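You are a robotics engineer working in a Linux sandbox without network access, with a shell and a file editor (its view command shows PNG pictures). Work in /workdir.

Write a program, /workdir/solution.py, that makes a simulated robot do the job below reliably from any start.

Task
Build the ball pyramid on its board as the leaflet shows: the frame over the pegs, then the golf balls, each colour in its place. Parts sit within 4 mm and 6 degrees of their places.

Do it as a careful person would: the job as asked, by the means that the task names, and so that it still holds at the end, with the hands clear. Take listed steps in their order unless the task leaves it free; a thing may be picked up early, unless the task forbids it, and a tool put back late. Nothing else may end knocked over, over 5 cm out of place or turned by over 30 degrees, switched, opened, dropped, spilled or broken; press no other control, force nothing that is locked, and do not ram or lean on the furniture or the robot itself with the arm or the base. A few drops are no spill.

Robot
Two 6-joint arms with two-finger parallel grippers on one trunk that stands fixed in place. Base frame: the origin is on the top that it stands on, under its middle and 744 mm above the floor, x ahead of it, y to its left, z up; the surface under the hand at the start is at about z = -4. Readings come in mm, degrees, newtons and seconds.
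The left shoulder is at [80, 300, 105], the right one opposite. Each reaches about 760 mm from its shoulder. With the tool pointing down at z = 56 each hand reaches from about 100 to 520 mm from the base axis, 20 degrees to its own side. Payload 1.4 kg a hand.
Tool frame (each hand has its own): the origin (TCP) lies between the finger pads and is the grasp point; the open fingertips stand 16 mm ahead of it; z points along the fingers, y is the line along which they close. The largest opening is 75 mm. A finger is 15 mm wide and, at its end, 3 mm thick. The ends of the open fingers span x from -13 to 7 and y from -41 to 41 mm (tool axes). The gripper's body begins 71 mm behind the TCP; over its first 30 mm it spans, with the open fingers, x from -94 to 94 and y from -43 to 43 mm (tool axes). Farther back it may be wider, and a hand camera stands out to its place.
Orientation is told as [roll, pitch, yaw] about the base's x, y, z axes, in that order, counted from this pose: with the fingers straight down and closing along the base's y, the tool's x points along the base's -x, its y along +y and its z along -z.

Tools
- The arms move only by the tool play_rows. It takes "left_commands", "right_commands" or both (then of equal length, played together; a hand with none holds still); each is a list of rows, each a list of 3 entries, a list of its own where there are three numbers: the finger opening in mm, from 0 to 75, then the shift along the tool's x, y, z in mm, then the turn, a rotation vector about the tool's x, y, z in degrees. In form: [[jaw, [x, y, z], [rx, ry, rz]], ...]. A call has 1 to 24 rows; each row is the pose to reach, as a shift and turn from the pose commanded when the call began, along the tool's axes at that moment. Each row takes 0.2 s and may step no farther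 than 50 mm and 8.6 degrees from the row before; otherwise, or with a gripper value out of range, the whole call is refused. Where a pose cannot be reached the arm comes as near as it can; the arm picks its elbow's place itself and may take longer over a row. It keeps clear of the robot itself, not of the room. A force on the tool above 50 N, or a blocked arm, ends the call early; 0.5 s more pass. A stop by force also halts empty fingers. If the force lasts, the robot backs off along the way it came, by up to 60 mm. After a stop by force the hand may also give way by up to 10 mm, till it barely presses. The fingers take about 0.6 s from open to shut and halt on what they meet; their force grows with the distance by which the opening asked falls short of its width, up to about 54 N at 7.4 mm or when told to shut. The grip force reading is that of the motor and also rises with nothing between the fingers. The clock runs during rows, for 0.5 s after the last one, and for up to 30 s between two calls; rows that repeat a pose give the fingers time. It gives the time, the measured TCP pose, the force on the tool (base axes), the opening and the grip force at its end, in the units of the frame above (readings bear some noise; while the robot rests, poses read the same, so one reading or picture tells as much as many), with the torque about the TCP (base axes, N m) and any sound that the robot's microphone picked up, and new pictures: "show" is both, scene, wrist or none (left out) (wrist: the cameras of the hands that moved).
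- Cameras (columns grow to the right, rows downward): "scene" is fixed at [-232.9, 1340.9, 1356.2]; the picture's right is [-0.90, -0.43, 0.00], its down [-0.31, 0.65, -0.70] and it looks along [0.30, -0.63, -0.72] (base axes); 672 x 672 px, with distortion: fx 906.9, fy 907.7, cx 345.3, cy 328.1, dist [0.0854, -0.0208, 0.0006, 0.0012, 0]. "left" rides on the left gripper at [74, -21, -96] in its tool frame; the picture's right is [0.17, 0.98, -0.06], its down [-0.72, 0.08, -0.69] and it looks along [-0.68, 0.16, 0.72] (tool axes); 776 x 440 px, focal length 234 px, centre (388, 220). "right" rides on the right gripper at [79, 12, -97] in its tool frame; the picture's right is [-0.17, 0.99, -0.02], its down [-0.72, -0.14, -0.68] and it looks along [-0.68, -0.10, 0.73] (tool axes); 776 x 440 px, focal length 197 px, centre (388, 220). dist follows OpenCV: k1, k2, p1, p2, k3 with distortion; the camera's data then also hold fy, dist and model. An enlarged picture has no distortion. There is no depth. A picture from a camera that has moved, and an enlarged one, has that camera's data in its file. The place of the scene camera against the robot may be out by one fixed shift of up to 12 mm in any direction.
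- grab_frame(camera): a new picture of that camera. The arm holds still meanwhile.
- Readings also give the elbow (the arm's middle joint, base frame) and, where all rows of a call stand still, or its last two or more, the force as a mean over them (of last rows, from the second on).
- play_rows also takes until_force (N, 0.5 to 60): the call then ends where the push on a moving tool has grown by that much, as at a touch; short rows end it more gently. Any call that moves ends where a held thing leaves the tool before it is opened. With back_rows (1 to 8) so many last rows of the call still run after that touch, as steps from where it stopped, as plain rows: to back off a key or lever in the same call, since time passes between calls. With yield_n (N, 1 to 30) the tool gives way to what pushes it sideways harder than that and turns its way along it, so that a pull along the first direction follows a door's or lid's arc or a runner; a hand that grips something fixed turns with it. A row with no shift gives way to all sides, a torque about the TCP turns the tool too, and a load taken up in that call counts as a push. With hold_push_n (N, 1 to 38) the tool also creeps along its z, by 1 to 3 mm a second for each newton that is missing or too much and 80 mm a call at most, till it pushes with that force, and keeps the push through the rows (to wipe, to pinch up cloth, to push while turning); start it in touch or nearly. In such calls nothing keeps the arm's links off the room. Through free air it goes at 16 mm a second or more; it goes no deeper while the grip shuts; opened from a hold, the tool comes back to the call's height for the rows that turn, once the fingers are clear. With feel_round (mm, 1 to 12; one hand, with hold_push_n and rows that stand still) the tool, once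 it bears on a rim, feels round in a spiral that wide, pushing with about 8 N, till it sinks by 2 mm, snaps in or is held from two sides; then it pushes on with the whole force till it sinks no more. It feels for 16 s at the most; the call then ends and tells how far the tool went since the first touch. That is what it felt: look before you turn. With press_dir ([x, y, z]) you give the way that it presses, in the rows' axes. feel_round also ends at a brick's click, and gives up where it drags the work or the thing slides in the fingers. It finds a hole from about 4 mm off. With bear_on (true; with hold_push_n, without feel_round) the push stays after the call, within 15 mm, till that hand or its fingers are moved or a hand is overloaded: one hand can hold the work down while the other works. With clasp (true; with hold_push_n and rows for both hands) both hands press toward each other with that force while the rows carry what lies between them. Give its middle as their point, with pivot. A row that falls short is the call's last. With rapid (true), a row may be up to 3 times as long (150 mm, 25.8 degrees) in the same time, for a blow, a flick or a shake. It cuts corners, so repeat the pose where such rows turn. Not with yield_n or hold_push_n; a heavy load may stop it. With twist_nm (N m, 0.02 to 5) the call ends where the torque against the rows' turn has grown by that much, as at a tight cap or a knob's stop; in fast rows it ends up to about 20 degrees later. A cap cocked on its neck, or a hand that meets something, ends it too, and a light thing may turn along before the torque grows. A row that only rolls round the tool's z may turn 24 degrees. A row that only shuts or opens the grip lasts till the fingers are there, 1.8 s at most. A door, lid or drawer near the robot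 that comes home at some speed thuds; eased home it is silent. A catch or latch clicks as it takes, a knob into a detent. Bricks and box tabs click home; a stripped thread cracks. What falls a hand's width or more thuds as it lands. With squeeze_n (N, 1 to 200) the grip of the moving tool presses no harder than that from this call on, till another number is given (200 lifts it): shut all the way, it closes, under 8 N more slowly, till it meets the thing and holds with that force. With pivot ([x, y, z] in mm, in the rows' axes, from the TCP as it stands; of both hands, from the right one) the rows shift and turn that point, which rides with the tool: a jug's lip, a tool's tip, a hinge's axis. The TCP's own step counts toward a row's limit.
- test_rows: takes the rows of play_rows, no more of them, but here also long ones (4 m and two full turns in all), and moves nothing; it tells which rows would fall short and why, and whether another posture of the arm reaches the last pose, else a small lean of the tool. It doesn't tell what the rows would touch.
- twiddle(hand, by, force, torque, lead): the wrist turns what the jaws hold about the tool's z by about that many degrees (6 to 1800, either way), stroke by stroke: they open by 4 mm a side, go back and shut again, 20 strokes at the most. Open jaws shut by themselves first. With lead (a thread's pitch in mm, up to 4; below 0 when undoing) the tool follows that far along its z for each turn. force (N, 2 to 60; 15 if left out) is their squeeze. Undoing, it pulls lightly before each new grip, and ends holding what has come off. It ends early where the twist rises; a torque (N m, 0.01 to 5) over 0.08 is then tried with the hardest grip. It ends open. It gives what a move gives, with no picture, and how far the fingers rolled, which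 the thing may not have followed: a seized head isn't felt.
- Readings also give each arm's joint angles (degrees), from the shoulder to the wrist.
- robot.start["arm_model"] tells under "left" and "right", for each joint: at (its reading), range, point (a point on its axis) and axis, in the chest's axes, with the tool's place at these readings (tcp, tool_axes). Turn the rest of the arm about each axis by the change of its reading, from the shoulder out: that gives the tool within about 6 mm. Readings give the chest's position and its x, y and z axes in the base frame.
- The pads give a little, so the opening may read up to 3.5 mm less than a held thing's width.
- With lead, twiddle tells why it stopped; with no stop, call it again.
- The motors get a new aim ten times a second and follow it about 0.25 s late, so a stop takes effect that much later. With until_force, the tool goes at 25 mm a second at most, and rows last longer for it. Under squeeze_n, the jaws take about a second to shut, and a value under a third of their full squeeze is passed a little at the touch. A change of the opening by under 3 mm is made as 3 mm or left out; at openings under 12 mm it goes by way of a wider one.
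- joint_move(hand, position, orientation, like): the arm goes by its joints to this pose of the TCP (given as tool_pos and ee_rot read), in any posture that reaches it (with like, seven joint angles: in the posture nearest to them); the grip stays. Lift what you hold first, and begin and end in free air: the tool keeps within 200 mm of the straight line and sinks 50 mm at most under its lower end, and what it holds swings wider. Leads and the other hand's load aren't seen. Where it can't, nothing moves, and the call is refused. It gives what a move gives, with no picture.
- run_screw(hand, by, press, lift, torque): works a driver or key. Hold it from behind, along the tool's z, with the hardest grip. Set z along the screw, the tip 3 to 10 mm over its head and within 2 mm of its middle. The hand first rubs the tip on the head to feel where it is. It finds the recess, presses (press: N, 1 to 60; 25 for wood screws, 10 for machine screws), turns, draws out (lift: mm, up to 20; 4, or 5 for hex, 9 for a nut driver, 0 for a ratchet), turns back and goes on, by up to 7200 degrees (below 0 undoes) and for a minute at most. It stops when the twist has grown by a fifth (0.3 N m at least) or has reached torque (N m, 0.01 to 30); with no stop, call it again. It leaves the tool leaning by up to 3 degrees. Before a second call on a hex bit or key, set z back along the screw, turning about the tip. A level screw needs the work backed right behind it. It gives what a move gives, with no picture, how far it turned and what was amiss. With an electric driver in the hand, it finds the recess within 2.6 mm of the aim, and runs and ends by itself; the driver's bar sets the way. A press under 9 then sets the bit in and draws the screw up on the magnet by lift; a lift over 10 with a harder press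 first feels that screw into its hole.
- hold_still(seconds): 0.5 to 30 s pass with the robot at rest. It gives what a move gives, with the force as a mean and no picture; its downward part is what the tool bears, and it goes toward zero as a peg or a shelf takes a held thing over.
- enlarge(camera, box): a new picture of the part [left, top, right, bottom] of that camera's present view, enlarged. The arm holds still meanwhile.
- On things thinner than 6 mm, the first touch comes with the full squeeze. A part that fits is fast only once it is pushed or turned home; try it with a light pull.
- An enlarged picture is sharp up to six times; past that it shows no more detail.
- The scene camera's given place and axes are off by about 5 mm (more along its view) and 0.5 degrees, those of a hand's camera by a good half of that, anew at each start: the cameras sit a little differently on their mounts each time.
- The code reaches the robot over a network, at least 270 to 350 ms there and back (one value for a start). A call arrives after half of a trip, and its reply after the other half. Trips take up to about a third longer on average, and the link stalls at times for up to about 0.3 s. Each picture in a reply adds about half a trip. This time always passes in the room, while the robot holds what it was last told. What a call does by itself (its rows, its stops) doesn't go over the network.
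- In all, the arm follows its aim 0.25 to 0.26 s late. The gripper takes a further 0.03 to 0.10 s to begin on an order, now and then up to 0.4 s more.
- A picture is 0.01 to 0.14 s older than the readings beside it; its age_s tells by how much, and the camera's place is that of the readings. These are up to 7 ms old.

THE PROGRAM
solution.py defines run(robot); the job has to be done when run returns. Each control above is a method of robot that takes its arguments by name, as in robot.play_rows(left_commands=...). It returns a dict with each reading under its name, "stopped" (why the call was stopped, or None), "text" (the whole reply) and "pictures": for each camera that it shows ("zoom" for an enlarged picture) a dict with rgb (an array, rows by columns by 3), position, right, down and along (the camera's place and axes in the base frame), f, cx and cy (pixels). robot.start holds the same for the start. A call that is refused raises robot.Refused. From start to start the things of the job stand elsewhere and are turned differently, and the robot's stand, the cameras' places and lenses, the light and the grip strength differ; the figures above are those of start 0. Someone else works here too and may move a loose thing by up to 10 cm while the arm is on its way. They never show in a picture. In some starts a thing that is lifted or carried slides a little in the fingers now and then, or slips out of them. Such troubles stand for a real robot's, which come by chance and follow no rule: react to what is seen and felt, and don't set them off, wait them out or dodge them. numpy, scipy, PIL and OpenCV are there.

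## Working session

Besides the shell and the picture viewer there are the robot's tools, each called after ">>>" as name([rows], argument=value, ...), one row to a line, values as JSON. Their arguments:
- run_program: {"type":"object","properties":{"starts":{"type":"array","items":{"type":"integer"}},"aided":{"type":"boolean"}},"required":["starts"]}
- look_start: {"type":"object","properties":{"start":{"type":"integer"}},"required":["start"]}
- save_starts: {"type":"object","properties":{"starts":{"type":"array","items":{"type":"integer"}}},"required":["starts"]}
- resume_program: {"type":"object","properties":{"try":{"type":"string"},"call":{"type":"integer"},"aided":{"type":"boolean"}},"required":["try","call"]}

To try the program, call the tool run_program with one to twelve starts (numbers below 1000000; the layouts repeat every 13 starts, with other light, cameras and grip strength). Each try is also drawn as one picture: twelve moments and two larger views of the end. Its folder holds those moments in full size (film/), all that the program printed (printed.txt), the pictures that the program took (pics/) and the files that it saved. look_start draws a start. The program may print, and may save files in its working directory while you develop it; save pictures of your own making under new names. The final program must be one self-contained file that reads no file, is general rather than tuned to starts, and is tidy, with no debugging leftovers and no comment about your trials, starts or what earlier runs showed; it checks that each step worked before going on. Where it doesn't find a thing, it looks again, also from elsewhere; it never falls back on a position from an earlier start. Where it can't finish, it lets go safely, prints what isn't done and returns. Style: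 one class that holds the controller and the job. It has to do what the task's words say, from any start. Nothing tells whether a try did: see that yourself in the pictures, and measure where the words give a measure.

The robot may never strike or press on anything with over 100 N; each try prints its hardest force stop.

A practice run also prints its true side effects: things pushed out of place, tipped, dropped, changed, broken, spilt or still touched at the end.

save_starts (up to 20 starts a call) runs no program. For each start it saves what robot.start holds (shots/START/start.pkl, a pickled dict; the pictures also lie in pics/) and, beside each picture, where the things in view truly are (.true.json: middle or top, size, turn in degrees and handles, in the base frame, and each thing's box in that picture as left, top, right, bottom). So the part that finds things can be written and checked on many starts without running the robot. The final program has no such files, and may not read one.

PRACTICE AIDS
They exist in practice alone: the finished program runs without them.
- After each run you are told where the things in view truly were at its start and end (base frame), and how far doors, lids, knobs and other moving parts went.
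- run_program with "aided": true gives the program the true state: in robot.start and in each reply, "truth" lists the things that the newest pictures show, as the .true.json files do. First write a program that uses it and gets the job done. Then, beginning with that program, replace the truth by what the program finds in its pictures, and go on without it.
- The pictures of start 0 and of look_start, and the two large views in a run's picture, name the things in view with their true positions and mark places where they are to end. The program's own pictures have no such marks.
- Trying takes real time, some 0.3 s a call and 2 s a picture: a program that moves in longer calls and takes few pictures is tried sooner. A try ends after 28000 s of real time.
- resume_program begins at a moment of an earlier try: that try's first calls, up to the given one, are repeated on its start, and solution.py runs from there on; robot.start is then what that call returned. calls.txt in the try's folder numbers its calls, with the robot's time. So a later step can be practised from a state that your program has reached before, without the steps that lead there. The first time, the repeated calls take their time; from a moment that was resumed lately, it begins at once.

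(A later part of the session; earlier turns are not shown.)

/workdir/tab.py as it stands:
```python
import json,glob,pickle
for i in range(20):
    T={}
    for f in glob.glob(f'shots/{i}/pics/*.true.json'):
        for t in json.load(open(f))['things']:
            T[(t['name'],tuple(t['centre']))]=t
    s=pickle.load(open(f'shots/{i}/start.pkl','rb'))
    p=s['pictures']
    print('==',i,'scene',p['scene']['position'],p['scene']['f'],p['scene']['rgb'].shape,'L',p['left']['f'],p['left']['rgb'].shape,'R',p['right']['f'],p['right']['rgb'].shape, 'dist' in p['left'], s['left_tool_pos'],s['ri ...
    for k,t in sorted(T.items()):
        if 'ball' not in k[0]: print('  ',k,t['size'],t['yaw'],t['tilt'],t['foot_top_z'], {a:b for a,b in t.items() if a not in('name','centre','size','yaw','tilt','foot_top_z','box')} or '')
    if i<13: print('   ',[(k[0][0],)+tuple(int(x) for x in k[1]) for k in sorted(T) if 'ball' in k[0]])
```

```bash
cd /workdir && ls -R runs | head -60; cut -c1-400 runs/002_start4/printed.txt | head -40; cat runs/002_start4/calls.txt; python3 -c "
import cv2,glob,numpy as np
fs=sorted(glob.glob('runs/002_start4/pics/*zoom*.png'))
ims=[cv2.imread(f) for f in fs]
print([i.shape for i in ims])
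ims=[cv2.resize(i,(672,672)) for i in ims[:10]]
cv2.imwrite('v/a.png',np.vstack([np.hstack(ims[1:3]),np.hstack([ims[3],ims[5]])]))
cv2.imwrite('v/b.png',np.vstack([np.hstack(ims[6:8]),np.hstack(ims[8:10])]))
cv2.imwrite('v/c.png',np.hstack([ims[0],ims[4]]))
"
```

```text
runs:
002_start4

runs/002_start4:
calls.txt
film
film.png
pics
printed.txt
solution.py

runs/002_start4/film:
00_0s.png
01_0s.png
02_0s.png
03_5s.png
04_5s.png
05_5s.png
06_5s.png
07_5s.png
08_5s.png
09_6s.png
10_6s.png
11_6s.png

runs/002_start4/pics:
000_left.json
000_left.png
000_right.json
000_right.png
000_scene.json
000_scene.png
001_zoom.json
001_zoom.png
002_zoom.json
002_zoom.png
003_zoom.json
003_zoom.png
004_zoom.json
004_zoom.png
005_zoom.json
005_zoom.png
006_zoom.json
006_zoom.png
007_zoom.json
007_zoom.png
008_zoom.json
008_zoom.png
009_zoom.json
009_zoom.png
010_zoom.json
010_zoom.png
011_zoom.json
011_zoom.png
013_zoom.json
013_zoom.png
2.43 times; it has an f, cx and cy of its own (672, 672, 3)
5.65 times; it has an f, cx and cy of its own (672, 672, 3)
5.63 times; it has an f, cx and cy of its own (672, 672, 3)
5.63 times; it has an f, cx and cy of its own (672, 672, 3)
5.64 times; it has an f, cx and cy of its own (672, 672, 3)
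5.62 times; it has an f, cx and cy of its own (672, 672, 3)
3.37 times; it has an f, cx and cy of its own (672, 672, 3)
3.75 times; it has an f, cx and cy of its own (672, 672, 3)
6.12 times; it has an f, cx and cy of its own (672, 672, 3)
5.62 times; it has an f, cx and cy of its own (672, 672, 3)
2.20 times; it has an f, cx and cy of its own {'position': array([ 109.7, -612.1,  218. ]), 'right': array([ 0.1637,  0.9781, -0.1284]), 'down': array([ 0.8037, -0.0568,  0.5924]), 'along': array([ 0.5721, -0.2002, -0.7954]), 'f': 490.7, 'cx': 388.0, 'cy': 220.0, 'age_s': 0.02, 'rgb': (440, 776, 3)}
1.00 times; it has an f, cx and cy of its own {'position': array([ 109.7, -612.1,  218. ]), 'right': array([ 0.1637,  0.9781, -0.1284]), 'down': array([ 0.8037, -0.0568,  0.5924]), 'along': array([ 0.5721, -0.2002, -0.7954]), 'f': 223.0, 'cx': 388.0, 'cy': 220.0, 'age_s': 0.019, 'rgb': (440, 776, 3)}
dict_keys(['stopped', 'text', '1.00 times; it has an f, cx and cy of its own', 'truth', 'pictures'])
[{'name': 'pyramid board', 'centre': [294.0, -269.0, 18.0], 'size': [226.0, 232.0, 44.0], 'yaw': -90.0, 'tilt': 0, 'foot_top_z': [-4.0, 40.0]}, {'name': 'dark rail', 'centre': [300.0, -109.0, 5.0], 'size': [200.0, 22.0, 17.0], 'yaw': -9.0, 'tilt': 0, 'foot_top_z': [-4.0, 13.0]}, {'name': 'light rail', 'centre': [408.0, -55.0, 5.0], 'size': [215.0, 22.0, 17.0], 'yaw': -174.0, 'tilt': 0, 'foot_top_z
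['Refused', '__class__', '__copy__', '__deepcopy__', '__delattr__', '__dict__', '__dir__', '__doc__', '__eq__', '__firstlineno__', '__format__', '__ge__', '__getattr__', '__getattribute__', '__getstate__', '__gt__', '__hash__', '__init__', '__init_subclass__', '__le__', '__lt__', '__module__', '__ne__', '__new__', '__reduce__', '__reduce_ex__', '__repr__', '__setattr__', '__sizeof__', '__static_at
1 0.2 s enlarge
2 0.7 s enlarge
3 1.2 s enlarge
4 1.7 s enlarge
5 2.3 s enlarge
6 2.8 s enlarge
7 3.2 s enlarge
8 3.8 s enlarge
9 4.3 s enlarge
10 4.7 s enlarge
11 5.3 s enlarge
12 5.8 s enlarge
[(672, 672, 3), (672, 672, 3), (672, 672, 3), (672, 672, 3), (672, 672, 3), (672, 672, 3), (672, 672, 3), (672, 672, 3), (672, 672, 3), (672, 672, 3), (440, 776, 3), (440, 776, 3)]
```

View /workdir/v/a.png

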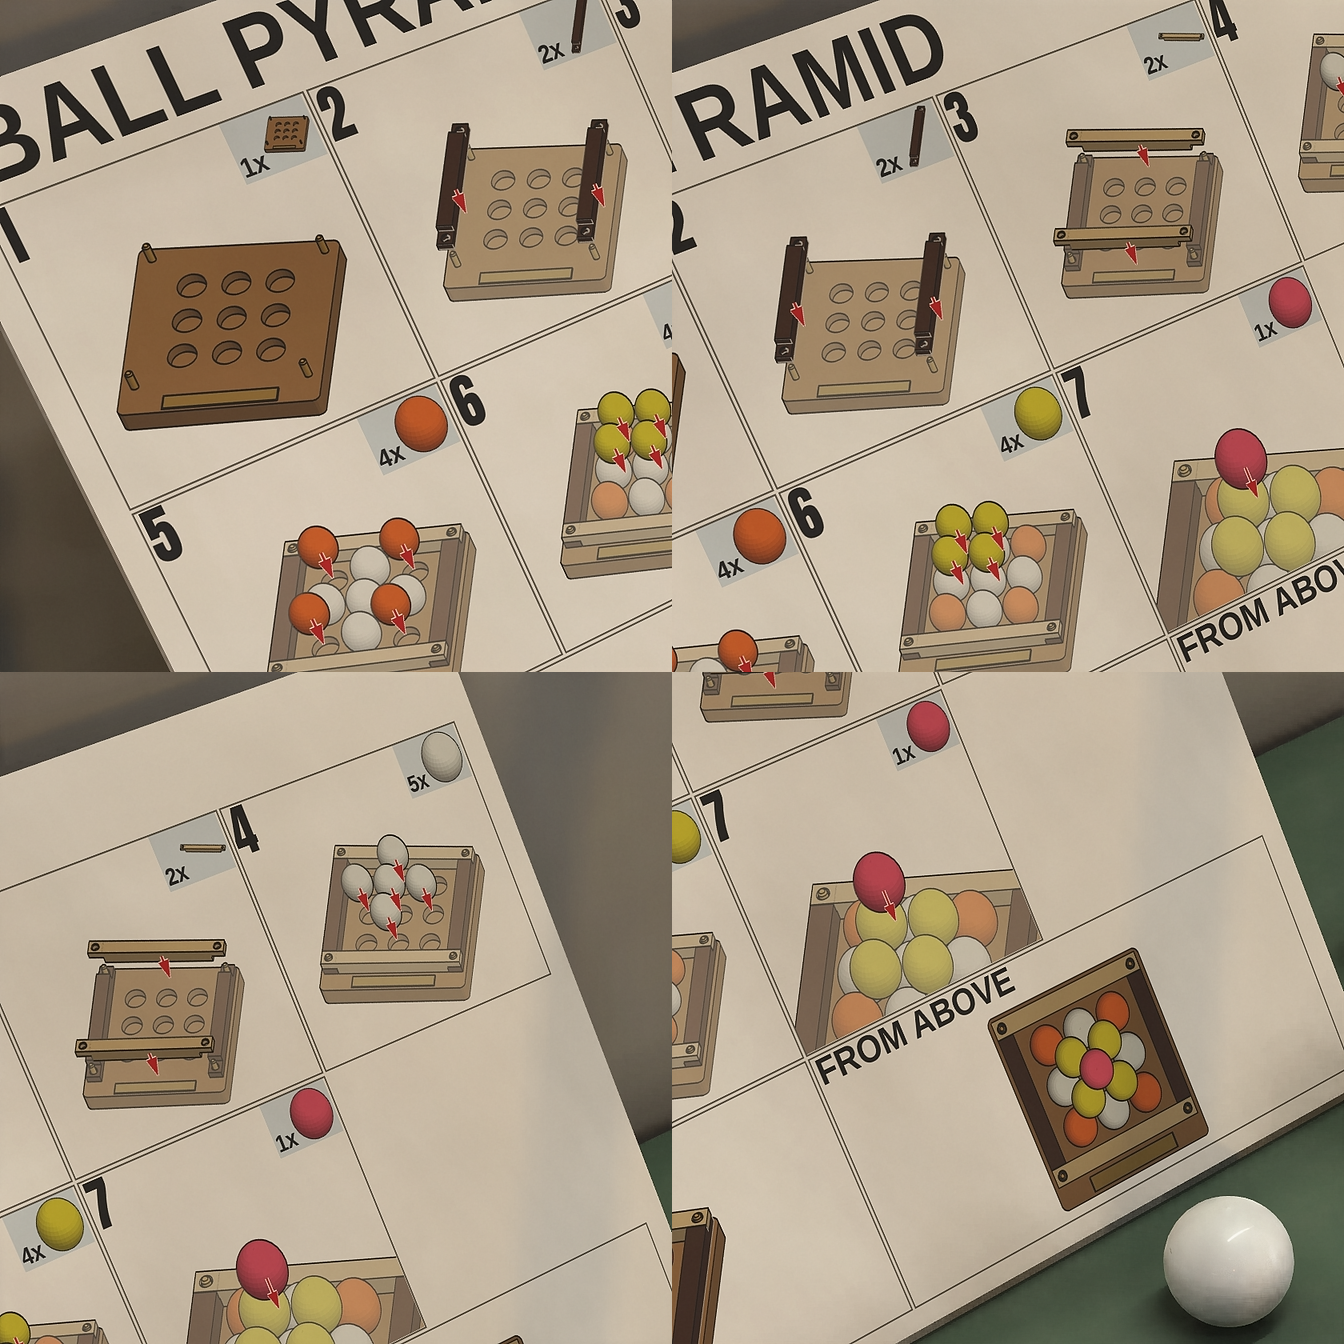

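View /workdir/v/b.png

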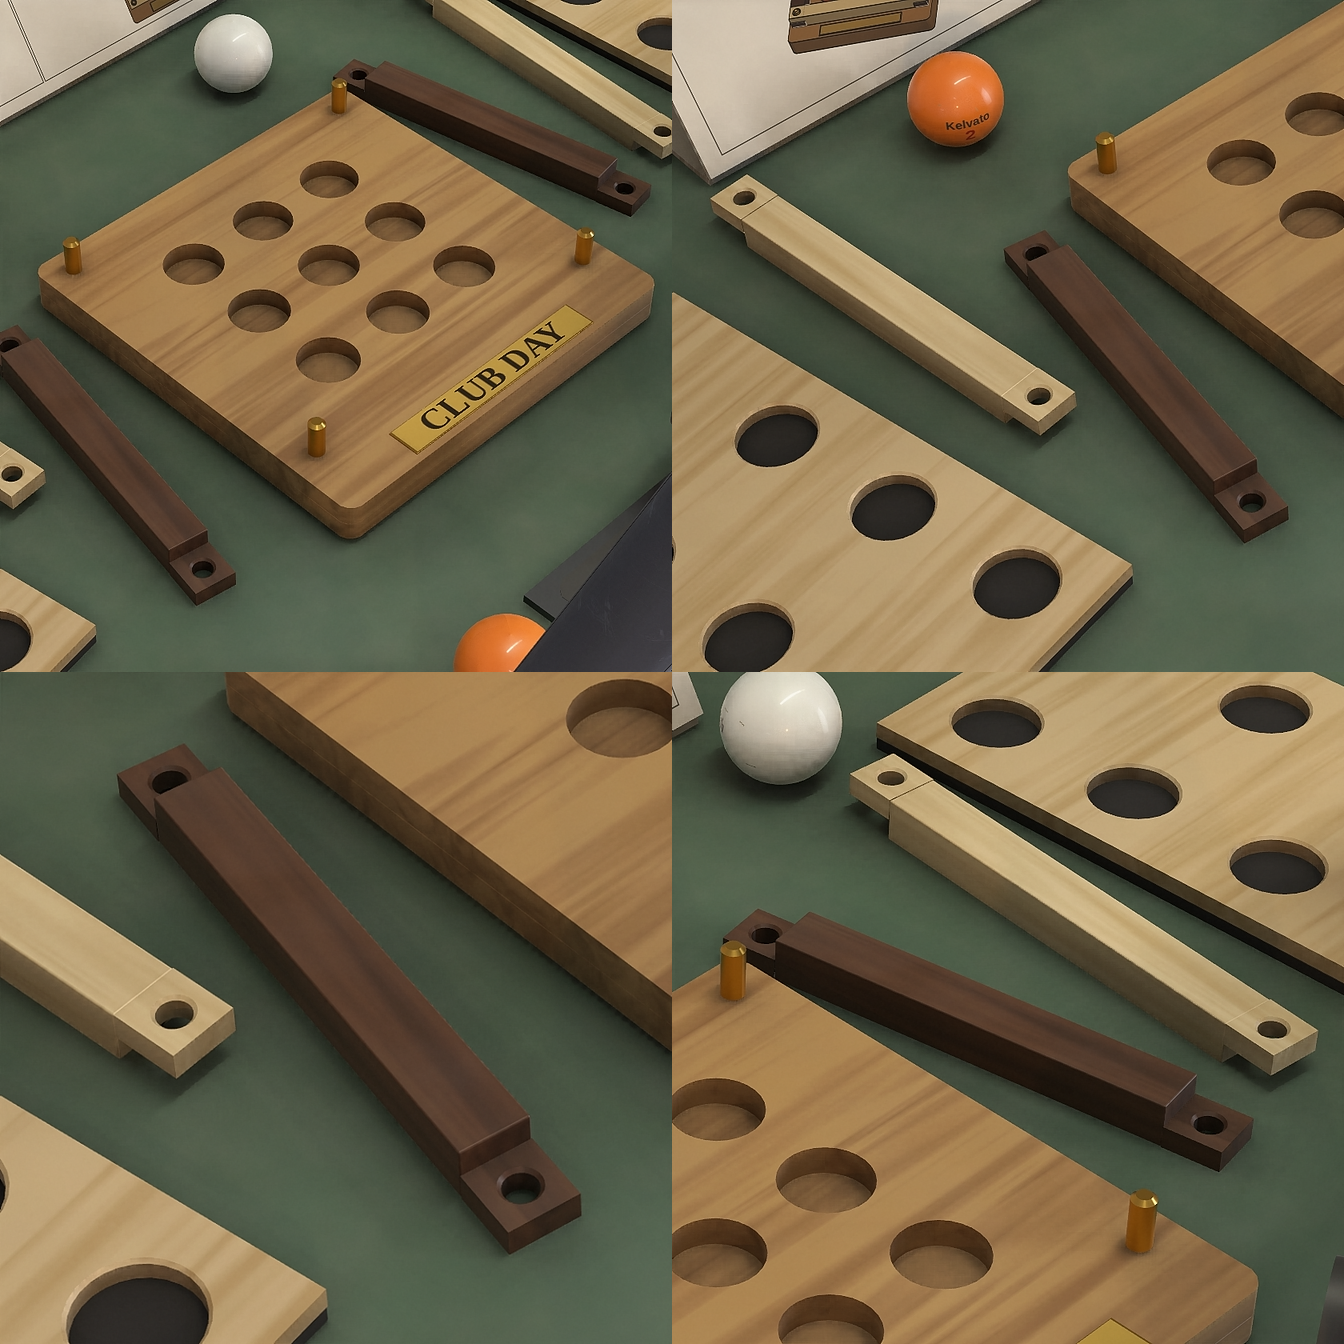

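View /workdir/v/c.png

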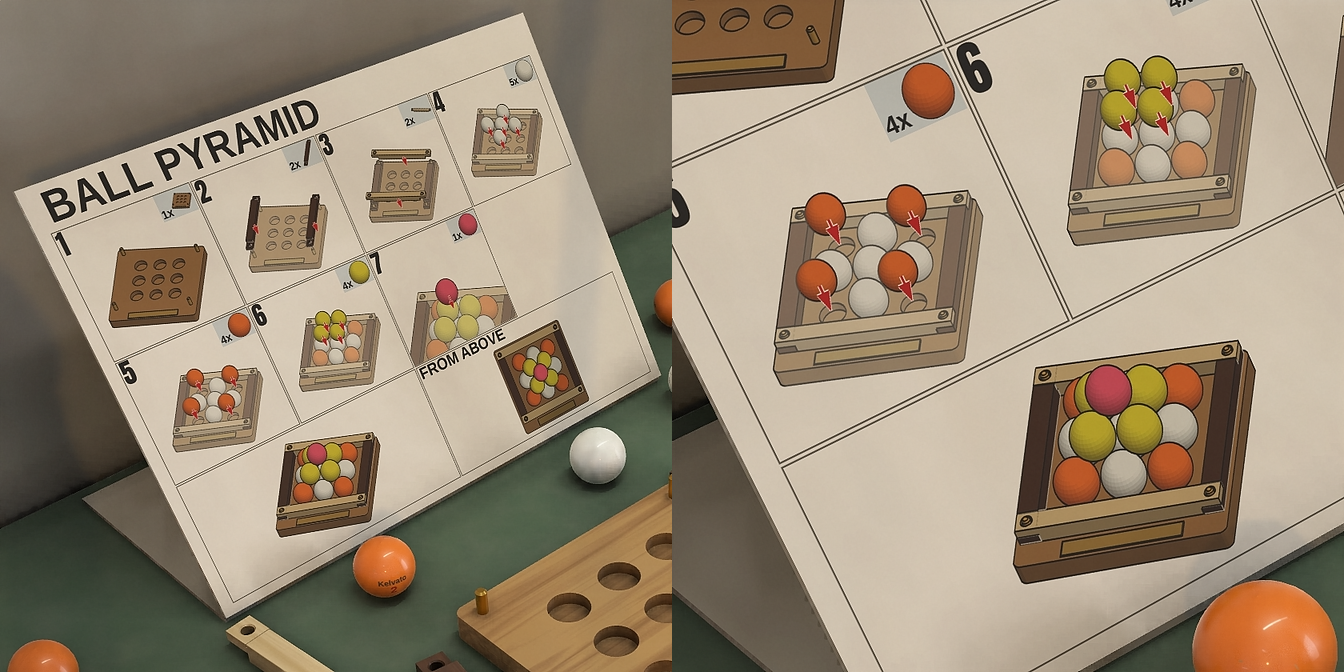

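```bash
cd /workdir
cat > kin.py <<'E'
import numpy as np
from scipy.spatial.transform import Rotation as Rot
DOWN=np.diag([-1.,1.,-1.])
def rv(v): return Rot.from_rotvec(v,degrees=True).as_matrix()
def vr(R): return Rot.from_matrix(R).as_rotvec(degrees=True)
def rpy(a): return Rot.from_euler('xyz',a,degrees=True).as_matrix()@DOWN
def to_rpy(R): return Rot.from_matrix(R@DOWN).as_euler('xyz',degrees=True)
def fk_model(m,q):
    p=np.array(m['tcp'],float);R=np.array(m['tool_axes']).T
    for j in range(6,-1,-1):
        a=np.array(m['axis'][j]);
        if not a.any(): continue
        Q=rv(a/np.linalg.norm(a)*(q[j]-m['at'][j]));o=np.array(m['point'][j])
        p=o+Q@(p-o);R=Q@R
    return p+[0,0,105],R
class Arm:
    def __init__(s,robot,h):
        s.r=robot;s.h=h;s.last=robot.start
        s.cp,s.cR=s.pose()
        s.jaw=75
    def pose(s): return np.array(s.last[s.h+'_tool_pos']),rpy(s.last[s.h+'_ee_rot'])
    def jm(s,p,R):
        s.last=s.r.joint_move(hand=s.h,position=list(map(float,p)),orientation=list(map(float,to_rpy(R))))
        s.cp=np.array(p,float);s.cR=R
        return s.last
    def go(s,p,R=None,step=40,astep=8,hold=0,**kw):
        R=s.cR if R is None else R;p=np.array(p,float)
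        while True:
            d=s.cR.T@(p-s.cp);w=vr(s.cR.T@R)
            n=max(1,int(np.ceil(max(np.linalg.norm(d)/step,np.linalg.norm(w)/astep))))
            m=min(n,24-hold)
            rows=[[s.jaw,(d*i/n).tolist(),(w*i/n).tolist()] for i in range(1,m+1)]
            rows+=[rows[-1]]*hold
            s.last=s.r.play_rows(**{s.h+'_commands':rows},**(kw if m==n else {}))
            s.cp=s.cp+s.cR@d*m/n;s.cR=s.cR@rv(w*m/n)
            if m==n or s.last['stopped']: return s.last
    def rep(s,tag=''):
        p,R=s.pose()
        print(tag,'t',s.last['time'],'cmd',s.cp.round(1),'err',(p-s.cp).round(1),'rot',vr(R@s.cR.T).round(2),'F',s.last[s.h+'_force'],'q',s.last[s.h+'_joint angles'],s.last['stopped'] or '')
E
cat > solution.py <<'E'
from kin import *
def run(robot):
    a=Arm(robot,'left');b=Arm(robot,'right')
    a.rep('start')
    r=a.go(a.cp); a.rep('null'); print(r['text']); print(list(r.keys()), list(r['pictures'].keys()))
    r=robot.test_rows(left_commands=[[75,[-300,0,0],[0,0,0]]]); print(r['text'])
    r=robot.test_rows(left_commands=[[75,[0,0,-30],[0,0,0]]]); print(r['text'])
    r=a.jm([330,150,150],DOWN); print(r['text']); a.rep('jm')
    a.go(a.cp); a.rep('null')
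    a.last=robot.hold_still(seconds=2); a.rep('hold')
    for ax in range(3):
        for sg in (1,-1):
            for i in range(8):
                d=np.zeros(3);d[ax]=sg
                a.go(a.cp+d); a.rep(f'ax{ax}{sg:+d}')
    a.go([300,100,120]); a.rep()
    robot.grab_frame(camera='scene')
    for yaw in (0,-90):
        a.go([300,100,120],rpy([0,0,yaw]),show='both'); a.rep()
    print(fk_model(robot.start['arm_model']['left'],a.last['left_joint angles']),a.pose())
    a.jaw=0
    a.go(a.cp,show='both'); print(a.last['text'])
    a.jaw=20
    a.go(a.cp,show='both'); print(a.last['text'])
    a.jaw=43
    a.go(a.cp,show='both'); print(a.last['text'])
E
```

```text
(no output)
```

>>> run_program(starts=[4], aided=true)

```text
start 4: the program crashed; ended at 0 s after 0 calls; force stops 0; side effects: none; picture: runs/003_start4/film.png
truly, at the start (base frame, mm): pyramid board middle [294.0, -269.0, 18.0], turned -90.0 degrees; dark rail middle [300.0, -109.0, 5.0], turned -9.0 degrees; light rail middle [408.0, -55.0, 5.0], turned -174.0 degrees; dark rail middle [337.0, -428.0, 5.0], turned 10.0 degrees; light rail middle [356.0, -498.0, 5.0], turned -6.0 degrees; orange golf ball middle [71.0, -142.0, 19.0], turned -130.0 degrees; white golf ball middle [500.0, -498.0, 19.0], turned 127.0 degrees; orange golf ball middle [486.0, -153.0, 19.0], turned -110.0 degrees; white golf ball middle [542.0, -684.0, 19.0], turned -79.0 degrees; white golf ball middle [145.0, 104.0, 19.0], turned -41.0 degrees; white golf ball middle [119.0, -632.0, 19.0], turned -70.0 degrees; orange golf ball middle [559.0, 82.0, 19.0], turned 14.0 degrees; white golf ball middle [477.0, -362.0, 19.0], turned 101.0 degrees; orange golf ball middle [600.0, -579.0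, 19.0], turned 131.0 degrees; yellow golf ball middle [213.0, 187.0, 19.0], turned 173.0 degrees; yellow golf ball middle [44.0, -573.0, 19.0], turned 1.0 degrees
truly, at the end (base frame, mm): pyramid board middle [294.0, -269.0, 18.0], turned -90.0 degrees; dark rail middle [300.0, -109.0, 5.0], turned -9.0 degrees; light rail middle [408.0, -55.0, 5.0], turned -174.0 degrees; dark rail middle [337.0, -428.0, 5.0], turned 10.0 degrees; light rail middle [356.0, -498.0, 5.0], turned -6.0 degrees; orange golf ball middle [71.0, -142.0, 19.0], turned -130.0 degrees; white golf ball middle [500.0, -498.0, 19.0], turned 127.0 degrees; orange golf ball middle [486.0, -153.0, 19.0], turned -110.0 degrees; white golf ball middle [542.0, -684.0, 19.0], turned -79.0 degrees; white golf ball middle [145.0, 104.0, 19.0], turned -41.0 degrees; white golf ball middle [119.0, -632.0, 19.0], turned -70.0 degrees; orange golf ball middle [559.0, 82.0, 19.0], turned 14.0 degrees; white golf ball middle [477.0, -362.0, 19.0], turned 101.0 degrees; orange golf ball middle [600.0, -579.0, 19.0], turned 131.0 degrees; yellow golf ball middle [213.0, 187.0, 19.0], turned 173.0 degrees; yellow golf ball middle [44.0, -573.0, 19.0], turned 1.0 degrees
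Traceback (most recent call last):
  File "solution.py", line 1, in <module>
    from kin import *
ModuleNotFoundError: No module named 'kin'
```

```bash
cd /workdir && tail -n +2 solution.py > e1.py && cat kin.py e1.py > solution.py
```

```text
(no output)
```

>>> run_program(starts=[4], aided=true)

```text
start 4: the program ran to its end; ended at 69 s after 61 calls; force stops 0; side effects: none; picture: runs/004_start4/film.png
truly, at the start (base frame, mm): pyramid board middle [294.0, -269.0, 18.0], turned -90.0 degrees; dark rail middle [300.0, -109.0, 5.0], turned -9.0 degrees; light rail middle [408.0, -55.0, 5.0], turned -174.0 degrees; dark rail middle [337.0, -428.0, 5.0], turned 10.0 degrees; light rail middle [356.0, -498.0, 5.0], turned -6.0 degrees; orange golf ball middle [71.0, -142.0, 19.0], turned -130.0 degrees; white golf ball middle [500.0, -498.0, 19.0], turned 127.0 degrees; orange golf ball middle [486.0, -153.0, 19.0], turned -110.0 degrees; white golf ball middle [542.0, -684.0, 19.0], turned -79.0 degrees; white golf ball middle [145.0, 104.0, 19.0], turned -41.0 degrees; white golf ball middle [119.0, -632.0, 19.0], turned -70.0 degrees; orange golf ball middle [559.0, 82.0, 19.0], turned 14.0 degrees; white golf ball middle [477.0, -362.0, 19.0], turned 101.0 degrees; orange golf ball middle [600.0, -579.0, 19.0], turned 131.0 degrees; yellow golf ball middle [213.0, 187.0, 19.0], turned 173.0 degrees; yellow golf ball middle [44.0, -573.0, 19.0], turned 1.0 degrees
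truly, at the end (base frame, mm): pyramid board middle [294.0, -269.0, 18.0], turned -90.0 degrees; dark rail middle [300.0, -109.0, 5.0], turned -9.0 degrees; light rail middle [408.0, -55.0, 5.0], turned -174.0 degrees; dark rail middle [337.0, -428.0, 5.0], turned 10.0 degrees; light rail middle [356.0, -498.0, 5.0], turned -6.0 degrees; orange golf ball middle [71.0, -142.0, 19.0], turned -130.0 degrees; white golf ball middle [500.0, -498.0, 19.0], turned 127.0 degrees; orange golf ball middle [486.0, -153.0, 19.0], turned -110.0 degrees; white golf ball middle [542.0, -684.0, 19.0], turned -79.0 degrees; white golf ball middle [145.0, 104.0, 19.0], turned -41.0 degrees; white golf ball middle [119.0, -632.0, 19.0], turned -70.0 degrees; orange golf ball middle [559.0, 82.0, 19.0], turned 14.0 degrees; white golf ball middle [477.0, -362.0, 19.0], turned 101.0 degrees; orange golf ball middle [600.0, -579.0, 19.0], turned 131.0 degrees; yellow golf ball middle [213.0, 187.0, 19.0], turned 173.0 degrees; yellow golf ball middle [44.0, -573.0, 19.0], turned 1.0 degrees
77,  0.99993137, -0.00525395],
       [ 0.99994365,  0.01048078,  0.00169038],
       [ 0.00174533, -0.00523596, -0.99998477]]))
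time: 65.0
left_tool_pos: [299.9, 100.5, 119.7]
left_ee_rot: [-0.2, 0.0, -89.7]
left_force: [0.1, 1.1, -0.4]
left_mean force: [0.44, -0.25, -0.38]
left_torque: [-0.03, -0.01, -0.01]
left_width: 0.0
left_finger_force: 41.5
left_joint angles: [45.3, 15.5, 0.0, 88.1, 76.6, 89.8, -44.4]
left_elbow: [124.0, 236.2, 359.0]
right_tool_pos: [189.6, -628.0, 121.0]
right_ee_rot: [-0.8, 0.0, -0.2]
right_force: [1.0, 0.1, -0.1]
right_mean force: [-0.1, -0.05, 0.13]
right_torque: [0.0, -0.01, 0.03]
right_width: 75.0
right_finger_force: 0.1
right_joint angles: [-62.0, 21.3, 0.0, 80.1, 77.9, 90.3, -61.8]
right_elbow: [115.0, -402.1, 351.1]
left joints allow a turn about the tool's z of: [70.0, -170.0]
chest position: [0.0, 0.2, 105.0]
chest axes: [[1.0, 0.0, 0.0], [0.0, 1.0, 0.0], [0.0, 0.0, 1.0]]
time: 66.6
left_tool_pos: [300.6, 100.6, 120.1]
left_ee_rot: [-0.2, 0.0, -89.8]
left_force: [0.9, 0.2, 0.5]
left_mean force: [-0.16, 0.42, -0.7]
left_torque: [0.03, 0.02, 0.0]
left_width: 20.0
left_finger_force: 0.1
left_joint angles: [45.2, 15.5, 0.0, 88.0, 76.6, 89.9, -44.6]
left_elbow: [124.0, 236.2, 359.0]
right_tool_pos: [189.6, -628.0, 121.0]
right_ee_rot: [-0.8, 0.0, -0.2]
right_force: [0.1, -0.3, 0.0]
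right_mean force: [0.21, 0.16, -0.11]
right_torque: [0.01, -0.02, 0.0]
right_width: 75.0
right_finger_force: 0.0
right_joint angles: [-62.0, 21.3, 0.0, 80.1, 77.9, 90.3, -61.8]
right_elbow: [115.0, -402.1, 351.1]
left joints allow a turn about the tool's z of: [70.0, -170.0]
chest position: [0.0, 0.2, 105.0]
chest axes: [[1.0, 0.0, 0.0], [0.0, 1.0, 0.0], [0.0, 0.0, 1.0]]
time: 68.2
left_tool_pos: [300.1, 100.2, 120.3]
left_ee_rot: [-0.2, 0.0, -89.9]
left_force: [-0.3, 0.0, -0.1]
left_mean force: [0.12, 0.34, -0.04]
left_torque: [-0.01, 0.03, -0.01]
left_width: 43.0
left_finger_force: 0.1
left_joint angles: [45.4, 15.5, 0.0, 88.0, 76.6, 89.9, -44.5]
left_elbow: [124.0, 236.2, 359.0]
right_tool_pos: [189.6, -628.0, 121.0]
right_ee_rot: [-0.8, 0.0, -0.2]
right_force: [0.2, 0.1, 0.3]
right_mean force: [0.23, -0.15, 0.02]
right_torque: [0.01, 0.01, 0.01]
right_width: 75.0
right_finger_force: 0.1
right_joint angles: [-62.0, 21.3, 0.0, 80.1, 77.9, 90.3, -61.8]
right_elbow: [115.0, -402.1, 351.1]
left joints allow a turn about the tool's z of: [70.0, -170.0]
chest position: [0.0, 0.2, 105.0]
chest axes: [[1.0, 0.0, 0.0], [0.0, 1.0, 0.0], [0.0, 0.0, 1.0]]
```

```bash
cd /workdir && d=$(ls -d runs/* | tail -1); cut -c1-420 $d/printed.txt | grep -v -e ^right_ -e ^chest; ls $d/pics | grep png
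```

```text
start t 0.0 cmd [396.3 296.4 116.6] err [0. 0. 0.] rot [0. 0. 0.] F [0.2, 1.1, -0.1] q [0.4, 25.2, 0.0, 75.8, 80.0, 89.7, 0.4] 
null t 0.9 cmd [396.3 296.4 116.6] err [ 0.  -0.2  0. ] rot [0. 0. 0.] F [-0.9, 0.0, 0.8] q [0.4, 25.2, 0.0, 75.8, 80.0, 89.7, 0.4] 
time: 0.9
left_tool_pos: [396.3, 296.2, 116.6]
left_ee_rot: [-0.3, 1.0, -0.1]
left_force: [-0.9, 0.0, 0.8]
left_mean force: [-0.15, 0.21, -0.03]
left_torque: [-0.01, -0.02, -0.02]
left_width: 75.0
left_finger_force: 0.0
left_joint angles: [0.4, 25.2, 0.0, 75.8, 80.0, 89.7, 0.4]
left_elbow: [192.0, 299.1, 344.0]
left joints allow a turn about the tool's z of: [120.0, -120.0]
['stopped', 'text', 'time', 'left_tool_pos', 'left_ee_rot', 'left_force', 'left_mean force', 'left_torque', 'left_width', 'left_finger_force', 'left_joint angles', 'left_elbow', 'right_tool_pos', 'right_ee_rot', 'right_force', 'right_mean force', 'right_torque', 'right_width', 'right_finger_force', 'right_joint angles', 'right_elbow', "left joints allow a turn about the tool's z of", 'chest position', 'chest axes', '
left hand would fall short: row 1 (row 1: joint 4 at its end (1 is at the shoulder); short by 247.0 mm and 0.0 degrees; no clear posture reaches the last pose from here)
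every row is in reach
time: 2.8
left_tool_pos: [333.1, 149.2, 148.2]
left_ee_rot: [-0.3, 0.0, 0.0]
left_force: [-0.2, 1.0, -0.1]
left_torque: [-0.06, -0.04, -0.03]
left_width: 75.0
left_finger_force: 0.2
left_joint angles: [25.3, 17.8, 0.0, 78.7, 83.4, 89.7, 25.3]
left_elbow: [150.9, 257.0, 355.9]
jm t 2.8 cmd [330. 150. 150.] err [ 3.1 -0.8 -1.8] rot [-0.3  0.   0. ] F [-0.2, 1.0, -0.1] q [25.3, 17.8, 0.0, 78.7, 83.4, 89.7, 25.3] 
null t 3.9 cmd [330. 150. 150.] err [ 2.5 -2.1 -1.6] rot [-0.4  0.1 -0.2] F [1.6, -0.2, 0.9] q [25.5, 17.8, 0.0, 78.7, 83.4, 89.6, 25.3] 
hold t 6.7 cmd [330. 150. 150.] err [ 2.5 -2.1 -1.6] rot [-0.4  0.1 -0.2] F [1.2, -1.0, -0.4] q [25.5, 17.8, 0.0, 78.7, 83.4, 89.6, 25.3] 
ax0+1 t 7.7 cmd [331. 150. 150.] err [ 1.  -0.9 -1.5] rot [-0.3  0.3  0. ] F [2.5, -1.7, 0.7] q [25.4, 17.8, 0.0, 78.7, 83.7, 89.6, 25.3] 
ax0+1 t 8.7 cmd [332. 150. 150.] err [-0.8 -1.4 -1.5] rot [-0.2  0.4 -0.1] F [-0.2, 0.3, -1.0] q [25.5, 17.8, 0.0, 78.7, 83.8, 89.6, 25.4] 
ax0+1 t 9.8 cmd [333. 150. 150.] err [-1.1 -1.3 -0.6] rot [-0.3  0.3 -0.1] F [-0.8, 0.8, -0.8] q [25.4, 17.8, 0.0, 78.4, 83.9, 89.6, 25.4] 
ax0+1 t 10.9 cmd [334. 150. 150.] err [-0.5 -1.2  0.7] rot [-0.4  0.   0. ] F [-1.5, 0.7, -0.5] q [25.3, 17.9, 0.0, 78.0, 83.9, 89.6, 25.3] 
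ax0+1 t 11.9 cmd [335. 150. 150.] err [-1.8 -1.5  0.8] rot [-0.4  0.   0. ] F [-2.3, 1.1, -1.6] q [25.3, 17.9, 0.0, 78.0, 83.9, 89.6, 25.3] 
ax0+1 t 12.9 cmd [336. 150. 150.] err [-1.  -1.4  0.2] rot [-0.4  0.   0. ] F [-2.5, -0.2, -0.6] q [25.2, 18.2, 0.0, 77.7, 84.0, 89.6, 25.2] 
ax0+1 t 14.0 cmd [337. 150. 150.] err [-1.1 -1.7  0.7] rot [-0.4  0.  -0.1] F [-1.9, 0.4, -1.0] q [25.2, 18.6, 0.0, 77.1, 84.2, 89.6, 25.1] 
ax0+1 t 15.0 cmd [338. 150. 150.] err [-1.2 -1.7  1.1] rot [-0.4  0.   0. ] F [-1.8, 0.2, -1.0] q [25.1, 18.7, 0.0, 76.8, 84.3, 89.6, 25.1] 
ax0-1 t 16.0 cmd [337. 150. 150.] err [-0.4 -1.7  1.2] rot [-0.4  0.  -0.1] F [-1.3, 0.1, -0.4] q [25.1, 18.7, 0.0, 76.8, 84.4, 89.6, 25.1] 
ax0-1 t 17.0 cmd [336. 150. 150.] err [ 0.4 -2.   1.2] rot [-0.4  0.  -0.1] F [0.0, -0.5, 0.3] q [25.2, 18.7, 0.0, 76.8, 84.3, 89.6, 25.1] 
ax0-1 t 18.0 cmd [335. 150. 150.] err [ 0.1 -1.  -0.8] rot [-0.2  0.4 -0.1] F [2.1, -1.3, 0.9] q [25.2, 18.6, 0.0, 77.4, 84.2, 89.6, 25.1] 
ax0-1 t 19.1 cmd [334. 150. 150.] err [ 0.1 -1.1 -0.6] rot [-0.2  0.4 -0.1] F [1.3, -0.6, 0.5] q [25.2, 18.4, 0.0, 77.6, 84.2, 89.6, 25.1] 
ax0-1 t 20.1 cmd [333. 150. 150.] err [-0.2 -0.8 -0.3] rot [-0.2  0.4 -0.2] F [2.4, -1.0, 1.7] q [25.3, 18.1, 0.0, 78.0, 84.2, 89.6, 25.2] 
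ax0-1 t 21.1 cmd [332. 150. 150.] err [ 0.4 -1.3  0. ] rot [-0.2  0.4 -0.1] F [1.7, -0.5, 1.4] q [25.4, 18.0, 0.0, 78.0, 84.2, 89.6, 25.3] 
ax0-1 t 22.2 cmd [331. 150. 150.] err [ 1.5 -1.2 -0.1] rot [-0.2  0.4 -0.1] F [2.5, -1.1, 1.0] q [25.4, 18.0, 0.0, 78.0, 84.2, 89.6, 25.3] 
ax0-1 t 23.3 cmd [330. 150. 150.] err [0.4 0.  0.3] rot [-0.2  0.4 -0.1] F [1.6, 0.1, 0.3] q [25.4, 17.6, 0.0, 78.5, 84.2, 89.6, 25.2] 
ax1+1 t 24.3 cmd [330. 151. 150.] err [ 0.  -0.8 -0.7] rot [-0.1  0.6 -0.1] F [1.8, -0.4, 0.2] q [25.3, 17.6, 0.0, 78.8, 84.1, 89.6, 25.2] 
ax1+1 t 25.3 cmd [330. 152. 150.] err [-0.2 -1.3 -0.8] rot [-0.1  0.6  0. ] F [1.3, -0.3, -0.2] q [25.3, 17.4, 0.0, 79.0, 84.0, 89.6, 25.2] 
ax1+1 t 26.4 cmd [330. 153. 150.] err [-1.5 -1.8 -0.7] rot [-0.1  0.6 -0.1] F [-1.4, 1.1, -1.3] q [25.3, 17.2, 0.0, 79.3, 84.0, 89.6, 25.2] 
ax1+1 t 27.4 cmd [330. 154. 150.] err [-1.2 -2.2 -0.2] rot [-0.2  0.5  0. ] F [2.0, -1.2, 0.0] q [25.2, 17.1, 0.0, 79.4, 83.9, 89.6, 25.1] 
ax1+1 t 28.5 cmd [330. 155. 150.] err [-1.3 -1.7 -1.1] rot [-0.2  0.5  0. ] F [2.3, -1.8, 0.9] q [25.0, 16.9, 0.0, 79.8, 83.7, 89.6, 24.9] 
ax1+1 t 29.5 cmd [330. 156. 150.] err [-1.1 -2.  -1.1] rot [-0.1  0.6  0. ] F [1.5, -1.2, 0.4] q [24.8, 16.9, 0.0, 79.7, 83.8, 89.6, 24.8] 
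ax1+1 t 30.5 cmd [330. 157. 150.] err [-0.6 -2.4 -1.5] rot [-0.1  0.6  0. ] F [1.1, -1.1, 0.7] q [24.7, 16.9, 0.0, 79.7, 83.8, 89.6, 24.7] 
ax1+1 t 31.6 cmd [330. 158. 150.] err [-0.2 -2.3 -1.1] rot [-0.1  0.6  0. ] F [1.2, -1.4, 0.6] q [24.5, 16.9, 0.0, 79.7, 83.8, 89.6, 24.5] 
ax1-1 t 32.6 cmd [330. 157. 150.] err [-0.4 -1.8 -1.2] rot [-0.1  0.6 -0.1] F [0.8, 0.0, 0.0] q [24.6, 16.9, 0.0, 79.7, 83.8, 89.6, 24.6] 
ax1-1 t 33.8 cmd [330. 156. 150.] err [-0.5 -1.  -1.2] rot [-0.1  0.6 -0.1] F [1.3, -1.0, 1.0] q [24.7, 16.9, 0.0, 79.7, 83.8, 89.6, 24.6] 
ax1-1 t 34.9 cmd [330. 155. 150.] err [-1.  -0.5 -1.3] rot [-0.1  0.6 -0.1] F [1.3, -0.8, 0.3] q [24.8, 16.9, 0.0, 79.7, 83.8, 89.6, 24.6] 
ax1-1 t 35.9 cmd [330. 154. 150.] err [-1.2  0.  -1.3] rot [-0.1  0.6 -0.1] F [-0.1, -0.3, -0.9] q [24.9, 16.9, 0.0, 79.7, 83.8, 89.6, 24.8] 
ax1-1 t 37.0 cmd [330. 153. 150.] err [-1.3  0.  -0.8] rot [-0.2  0.5 -0.1] F [-0.8, 0.4, -1.2] q [25.0, 17.0, 0.0, 79.6, 83.8, 89.6, 24.9] 
ax1-1 t 38.0 cmd [330. 152. 150.] err [-1.3  1.  -0.8] rot [-0.2  0.5 -0.1] F [0.2, 0.3, -0.5] q [25.0, 17.0, 0.0, 79.6, 83.8, 89.6, 24.9] 
ax1-1 t 39.0 cmd [330. 151. 150.] err [-1.   0.2  0.2] rot [-0.3  0.3 -0.1] F [-1.0, 0.9, -0.7] q [25.2, 17.0, 0.0, 79.4, 83.8, 89.6, 25.1] 
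ax1-1 t 40.0 cmd [330. 150. 150.] err [-1.6 -0.1  0.1] rot [-0.3  0.3 -0.1] F [-0.9, 0.6, -0.2] q [25.5, 17.0, 0.0, 79.4, 83.8, 89.6, 25.4] 
ax2+1 t 41.2 cmd [330. 150. 151.] err [-1.1 -0.3  0.2] rot [-0.4  0.1 -0.1] F [-1.1, 1.4, -2.1] q [25.5, 17.0, 0.0, 79.0, 83.9, 89.6, 25.4] 
ax2+1 t 42.2 cmd [330. 150. 152.] err [-1.1 -0.3 -0.8] rot [-0.4  0.1 -0.1] F [-1.1, 0.9, -0.3] q [25.5, 17.0, 0.0, 79.0, 83.9, 89.6, 25.4] 
ax2+1 t 43.2 cmd [330. 150. 153.] err [-0.8 -0.7  0.1] rot [-0.4  0.1 -0.1] F [-0.1, 1.1, -0.6] q [25.5, 17.1, 0.0, 78.5, 84.3, 89.6, 25.4] 
ax2+1 t 44.4 cmd [330. 150. 154.] err [-0.7 -0.6 -1. ] rot [-0.4  0.  -0.1] F [-1.3, 1.2, -1.2] q [25.5, 17.1, 0.0, 78.5, 84.3, 89.6, 25.4] 
ax2+1 t 45.4 cmd [330. 150. 155.] err [-1.3 -0.1 -1.8] rot [-0.3  0.2  0. ] F [-1.6, 0.4, -0.9] q [25.5, 17.1, 0.0, 78.5, 84.5, 89.6, 25.4] 
ax2+1 t 46.5 cmd [330. 150. 156.] err [-0.9 -0.4 -1. ] rot [-0.4  0.1  0. ] F [-1.1, 0.5, -1.3] q [25.5, 17.1, 0.0, 78.1, 84.8, 89.6, 25.4] 
ax2+1 t 47.5 cmd [330. 150. 157.] err [-0.7 -0.6 -0.9] rot [-0.4  0.   0. ] F [-1.7, 0.4, -1.0] q [25.5, 17.1, 0.0, 77.8, 85.0, 89.6, 25.4] 
ax2+1 t 48.5 cmd [330. 150. 158.] err [-0.9 -0.1  0.7] rot [-0.4  0.   0. ] F [-2.9, 1.0, -3.2] q [25.5, 17.2, 0.0, 77.1, 85.6, 89.6, 25.4] 
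ax2-1 t 49.6 cmd [330. 150. 157.] err [-0.7 -0.2  1.5] rot [-0.4  0.   0. ] F [-1.9, 0.9, -1.1] q [25.5, 17.2, 0.0, 77.1, 85.5, 89.6, 25.4] 
ax2-1 t 50.7 cmd [330. 150. 156.] err [-0.6 -0.3  2.5] rot [-0.4  0.   0. ] F [0.2, 0.2, -0.2] q [25.5, 17.2, 0.0, 77.1, 85.5, 89.6, 25.4] 
ax2-1 t 51.7 cmd [330. 150. 155.] err [-0.5 -0.4  2.4] rot [-0.4  0.   0. ] F [-0.2, 0.2, 0.3] q [25.5, 17.2, 0.0, 77.3, 85.3, 89.6, 25.4] 
ax2-1 t 52.7 cmd [330. 150. 154.] err [-0.5 -0.4  3.4] rot [-0.4  0.   0. ] F [0.4, 0.7, 1.0] q [25.5, 17.2, 0.0, 77.3, 85.3, 89.6, 25.4] 
ax2-1 t 53.8 cmd [330. 150. 153.] err [-0.7 -0.5  2.3] rot [-0.4  0.   0. ] F [0.1, -0.2, 0.1] q [25.5, 17.2, 0.0, 77.9, 84.9, 89.6, 25.4] 
ax2-1 t 54.8 cmd [330. 150. 152.] err [ 0.3 -1.   2.8] rot [-0.4  0.  -0.1] F [0.3, 0.5, -0.3] q [25.5, 17.3, 0.0, 77.8, 84.7, 89.6, 25.4] 
ax2-1 t 55.8 cmd [330. 150. 151.] err [ 0.  -1.2  2.9] rot [-0.4  0.  -0.1] F [1.1, -0.1, 1.7] q [25.5, 17.2, 0.0, 78.1, 84.5, 89.6, 25.5] 
ax2-1 t 56.9 cmd [330. 150. 150.] err [ 0.2 -1.2  2.3] rot [-0.4  0.   0. ] F [0.4, -0.1, 0.2] q [25.5, 17.2, 0.0, 78.5, 84.1, 89.6, 25.5] 
 t 58.2 cmd [300. 100. 120.] err [ 0.9  2.4 -2.3] rot [-0.2  0.5  0. ] F [5.2, -3.7, 1.8] q [34.5, 16.6, 0.0, 87.2, 76.4, 89.5, 34.5] 
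 t 59.8 cmd [300. 100. 120.] err [-0.3  2.  -2.5] rot [-0.2  0.6 -0.1] F [0.7, -0.2, 0.7] q [34.7, 16.6, 0.0, 87.3, 76.4, 89.5, 34.5] 
 t 63.3 cmd [300. 100. 120.] err [ 0.9 -0.3 -0.5] rot [0.1 0.3 0.6] F [-0.9, 0.7, -1.0] q [45.3, 15.9, 0.0, 87.7, 76.7, 89.9, -44.1] 
(array([300.79706893,  99.72895877, 119.41024573]), array([[-0.0105914 ,  0.99994438, -0.00499269],
       [ 0.99998582,  0.01061858,  0.00247462],
       [ 0.00253141, -0.00494842, -0.99994149]])) (array([300.9,  99.7, 119.5]), array([[-0.01047177,  0.99993137, -0.00525395],
       [ 0.99994365,  0.01048078,  0.00169038],
       [ 0.00174533, -0.00523596, -0.99998477]]))
time: 65.0
left_tool_pos: [299.9, 100.5, 119.7]
left_ee_rot: [-0.2, 0.0, -89.7]
left_force: [0.1, 1.1, -0.4]
left_mean force: [0.44, -0.25, -0.38]
left_torque: [-0.03, -0.01, -0.01]
left_width: 0.0
left_finger_force: 41.5
left_joint angles: [45.3, 15.5, 0.0, 88.1, 76.6, 89.8, -44.4]
left_elbow: [124.0, 236.2, 359.0]
left joints allow a turn about the tool's z of: [70.0, -170.0]
time: 66.6
left_tool_pos: [300.6, 100.6, 120.1]
left_ee_rot: [-0.2, 0.0, -89.8]
left_force: [0.9, 0.2, 0.5]
left_mean force: [-0.16, 0.42, -0.7]
left_torque: [0.03, 0.02, 0.0]
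left_width: 20.0
left_finger_force: 0.1
left_joint angles: [45.2, 15.5, 0.0, 88.0, 76.6, 89.9, -44.6]
left_elbow: [124.0, 236.2, 359.0]
left joints allow a turn about the tool's z of: [70.0, -170.0]
time: 68.2
left_tool_pos: [300.1, 100.2, 120.3]
left_ee_rot: [-0.2, 0.0, -89.9]
left_force: [-0.3, 0.0, -0.1]
left_mean force: [0.12, 0.34, -0.04]
left_torque: [-0.01, 0.03, -0.01]
left_width: 43.0
left_finger_force: 0.1
left_joint angles: [45.4, 15.5, 0.0, 88.0, 76.6, 89.9, -44.5]
left_elbow: [124.0, 236.2, 359.0]
left joints allow a turn about the tool's z of: [70.0, -170.0]
000_left.png
000_right.png
000_scene.png
066_scene.png
067_left.png
067_scene.png
068_left.png
068_scene.png
069_left.png
069_scene.png
070_left.png
070_scene.png
071_left.png
071_scene.png
```

```bash
cd /workdir && cat > mon.py <<'E'
import sys,cv2,numpy as np
# mon.py out cols width files...
out,cols,w=sys.argv[1],int(sys.argv[2]),int(sys.argv[3])
ims=[]
for f in sys.argv[4:]:
    im=cv2.imread(f); im=cv2.resize(im,(w,int(im.shape[0]*w/im.shape[1])),interpolation=cv2.INTER_AREA)
    cv2.putText(im,f.split('/')[-1][:-4],(4,14),0,0.5,(0,255,255),1); ims.append(im)
rows=[]
for i in range(0,len(ims),cols):
    r=ims[i:i+cols];h=max(x.shape[0] for x in r)
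    r=[np.pad(x,((0,h-x.shape[0]),(0,0),(0,0))) for x in r]
    r+=[np.zeros_like(r[0])]*(cols-len(r)); rows.append(np.hstack(r))
cv2.imwrite(out,np.vstack(rows))
E
P=runs/004_start4/pics; python3 mon.py v/a.png 2 672 $P/067_scene.png $P/068_scene.png $P/068_left.png $P/069_left.png $P/070_left.png $P/071_left.png
```

```text
(no output)
```

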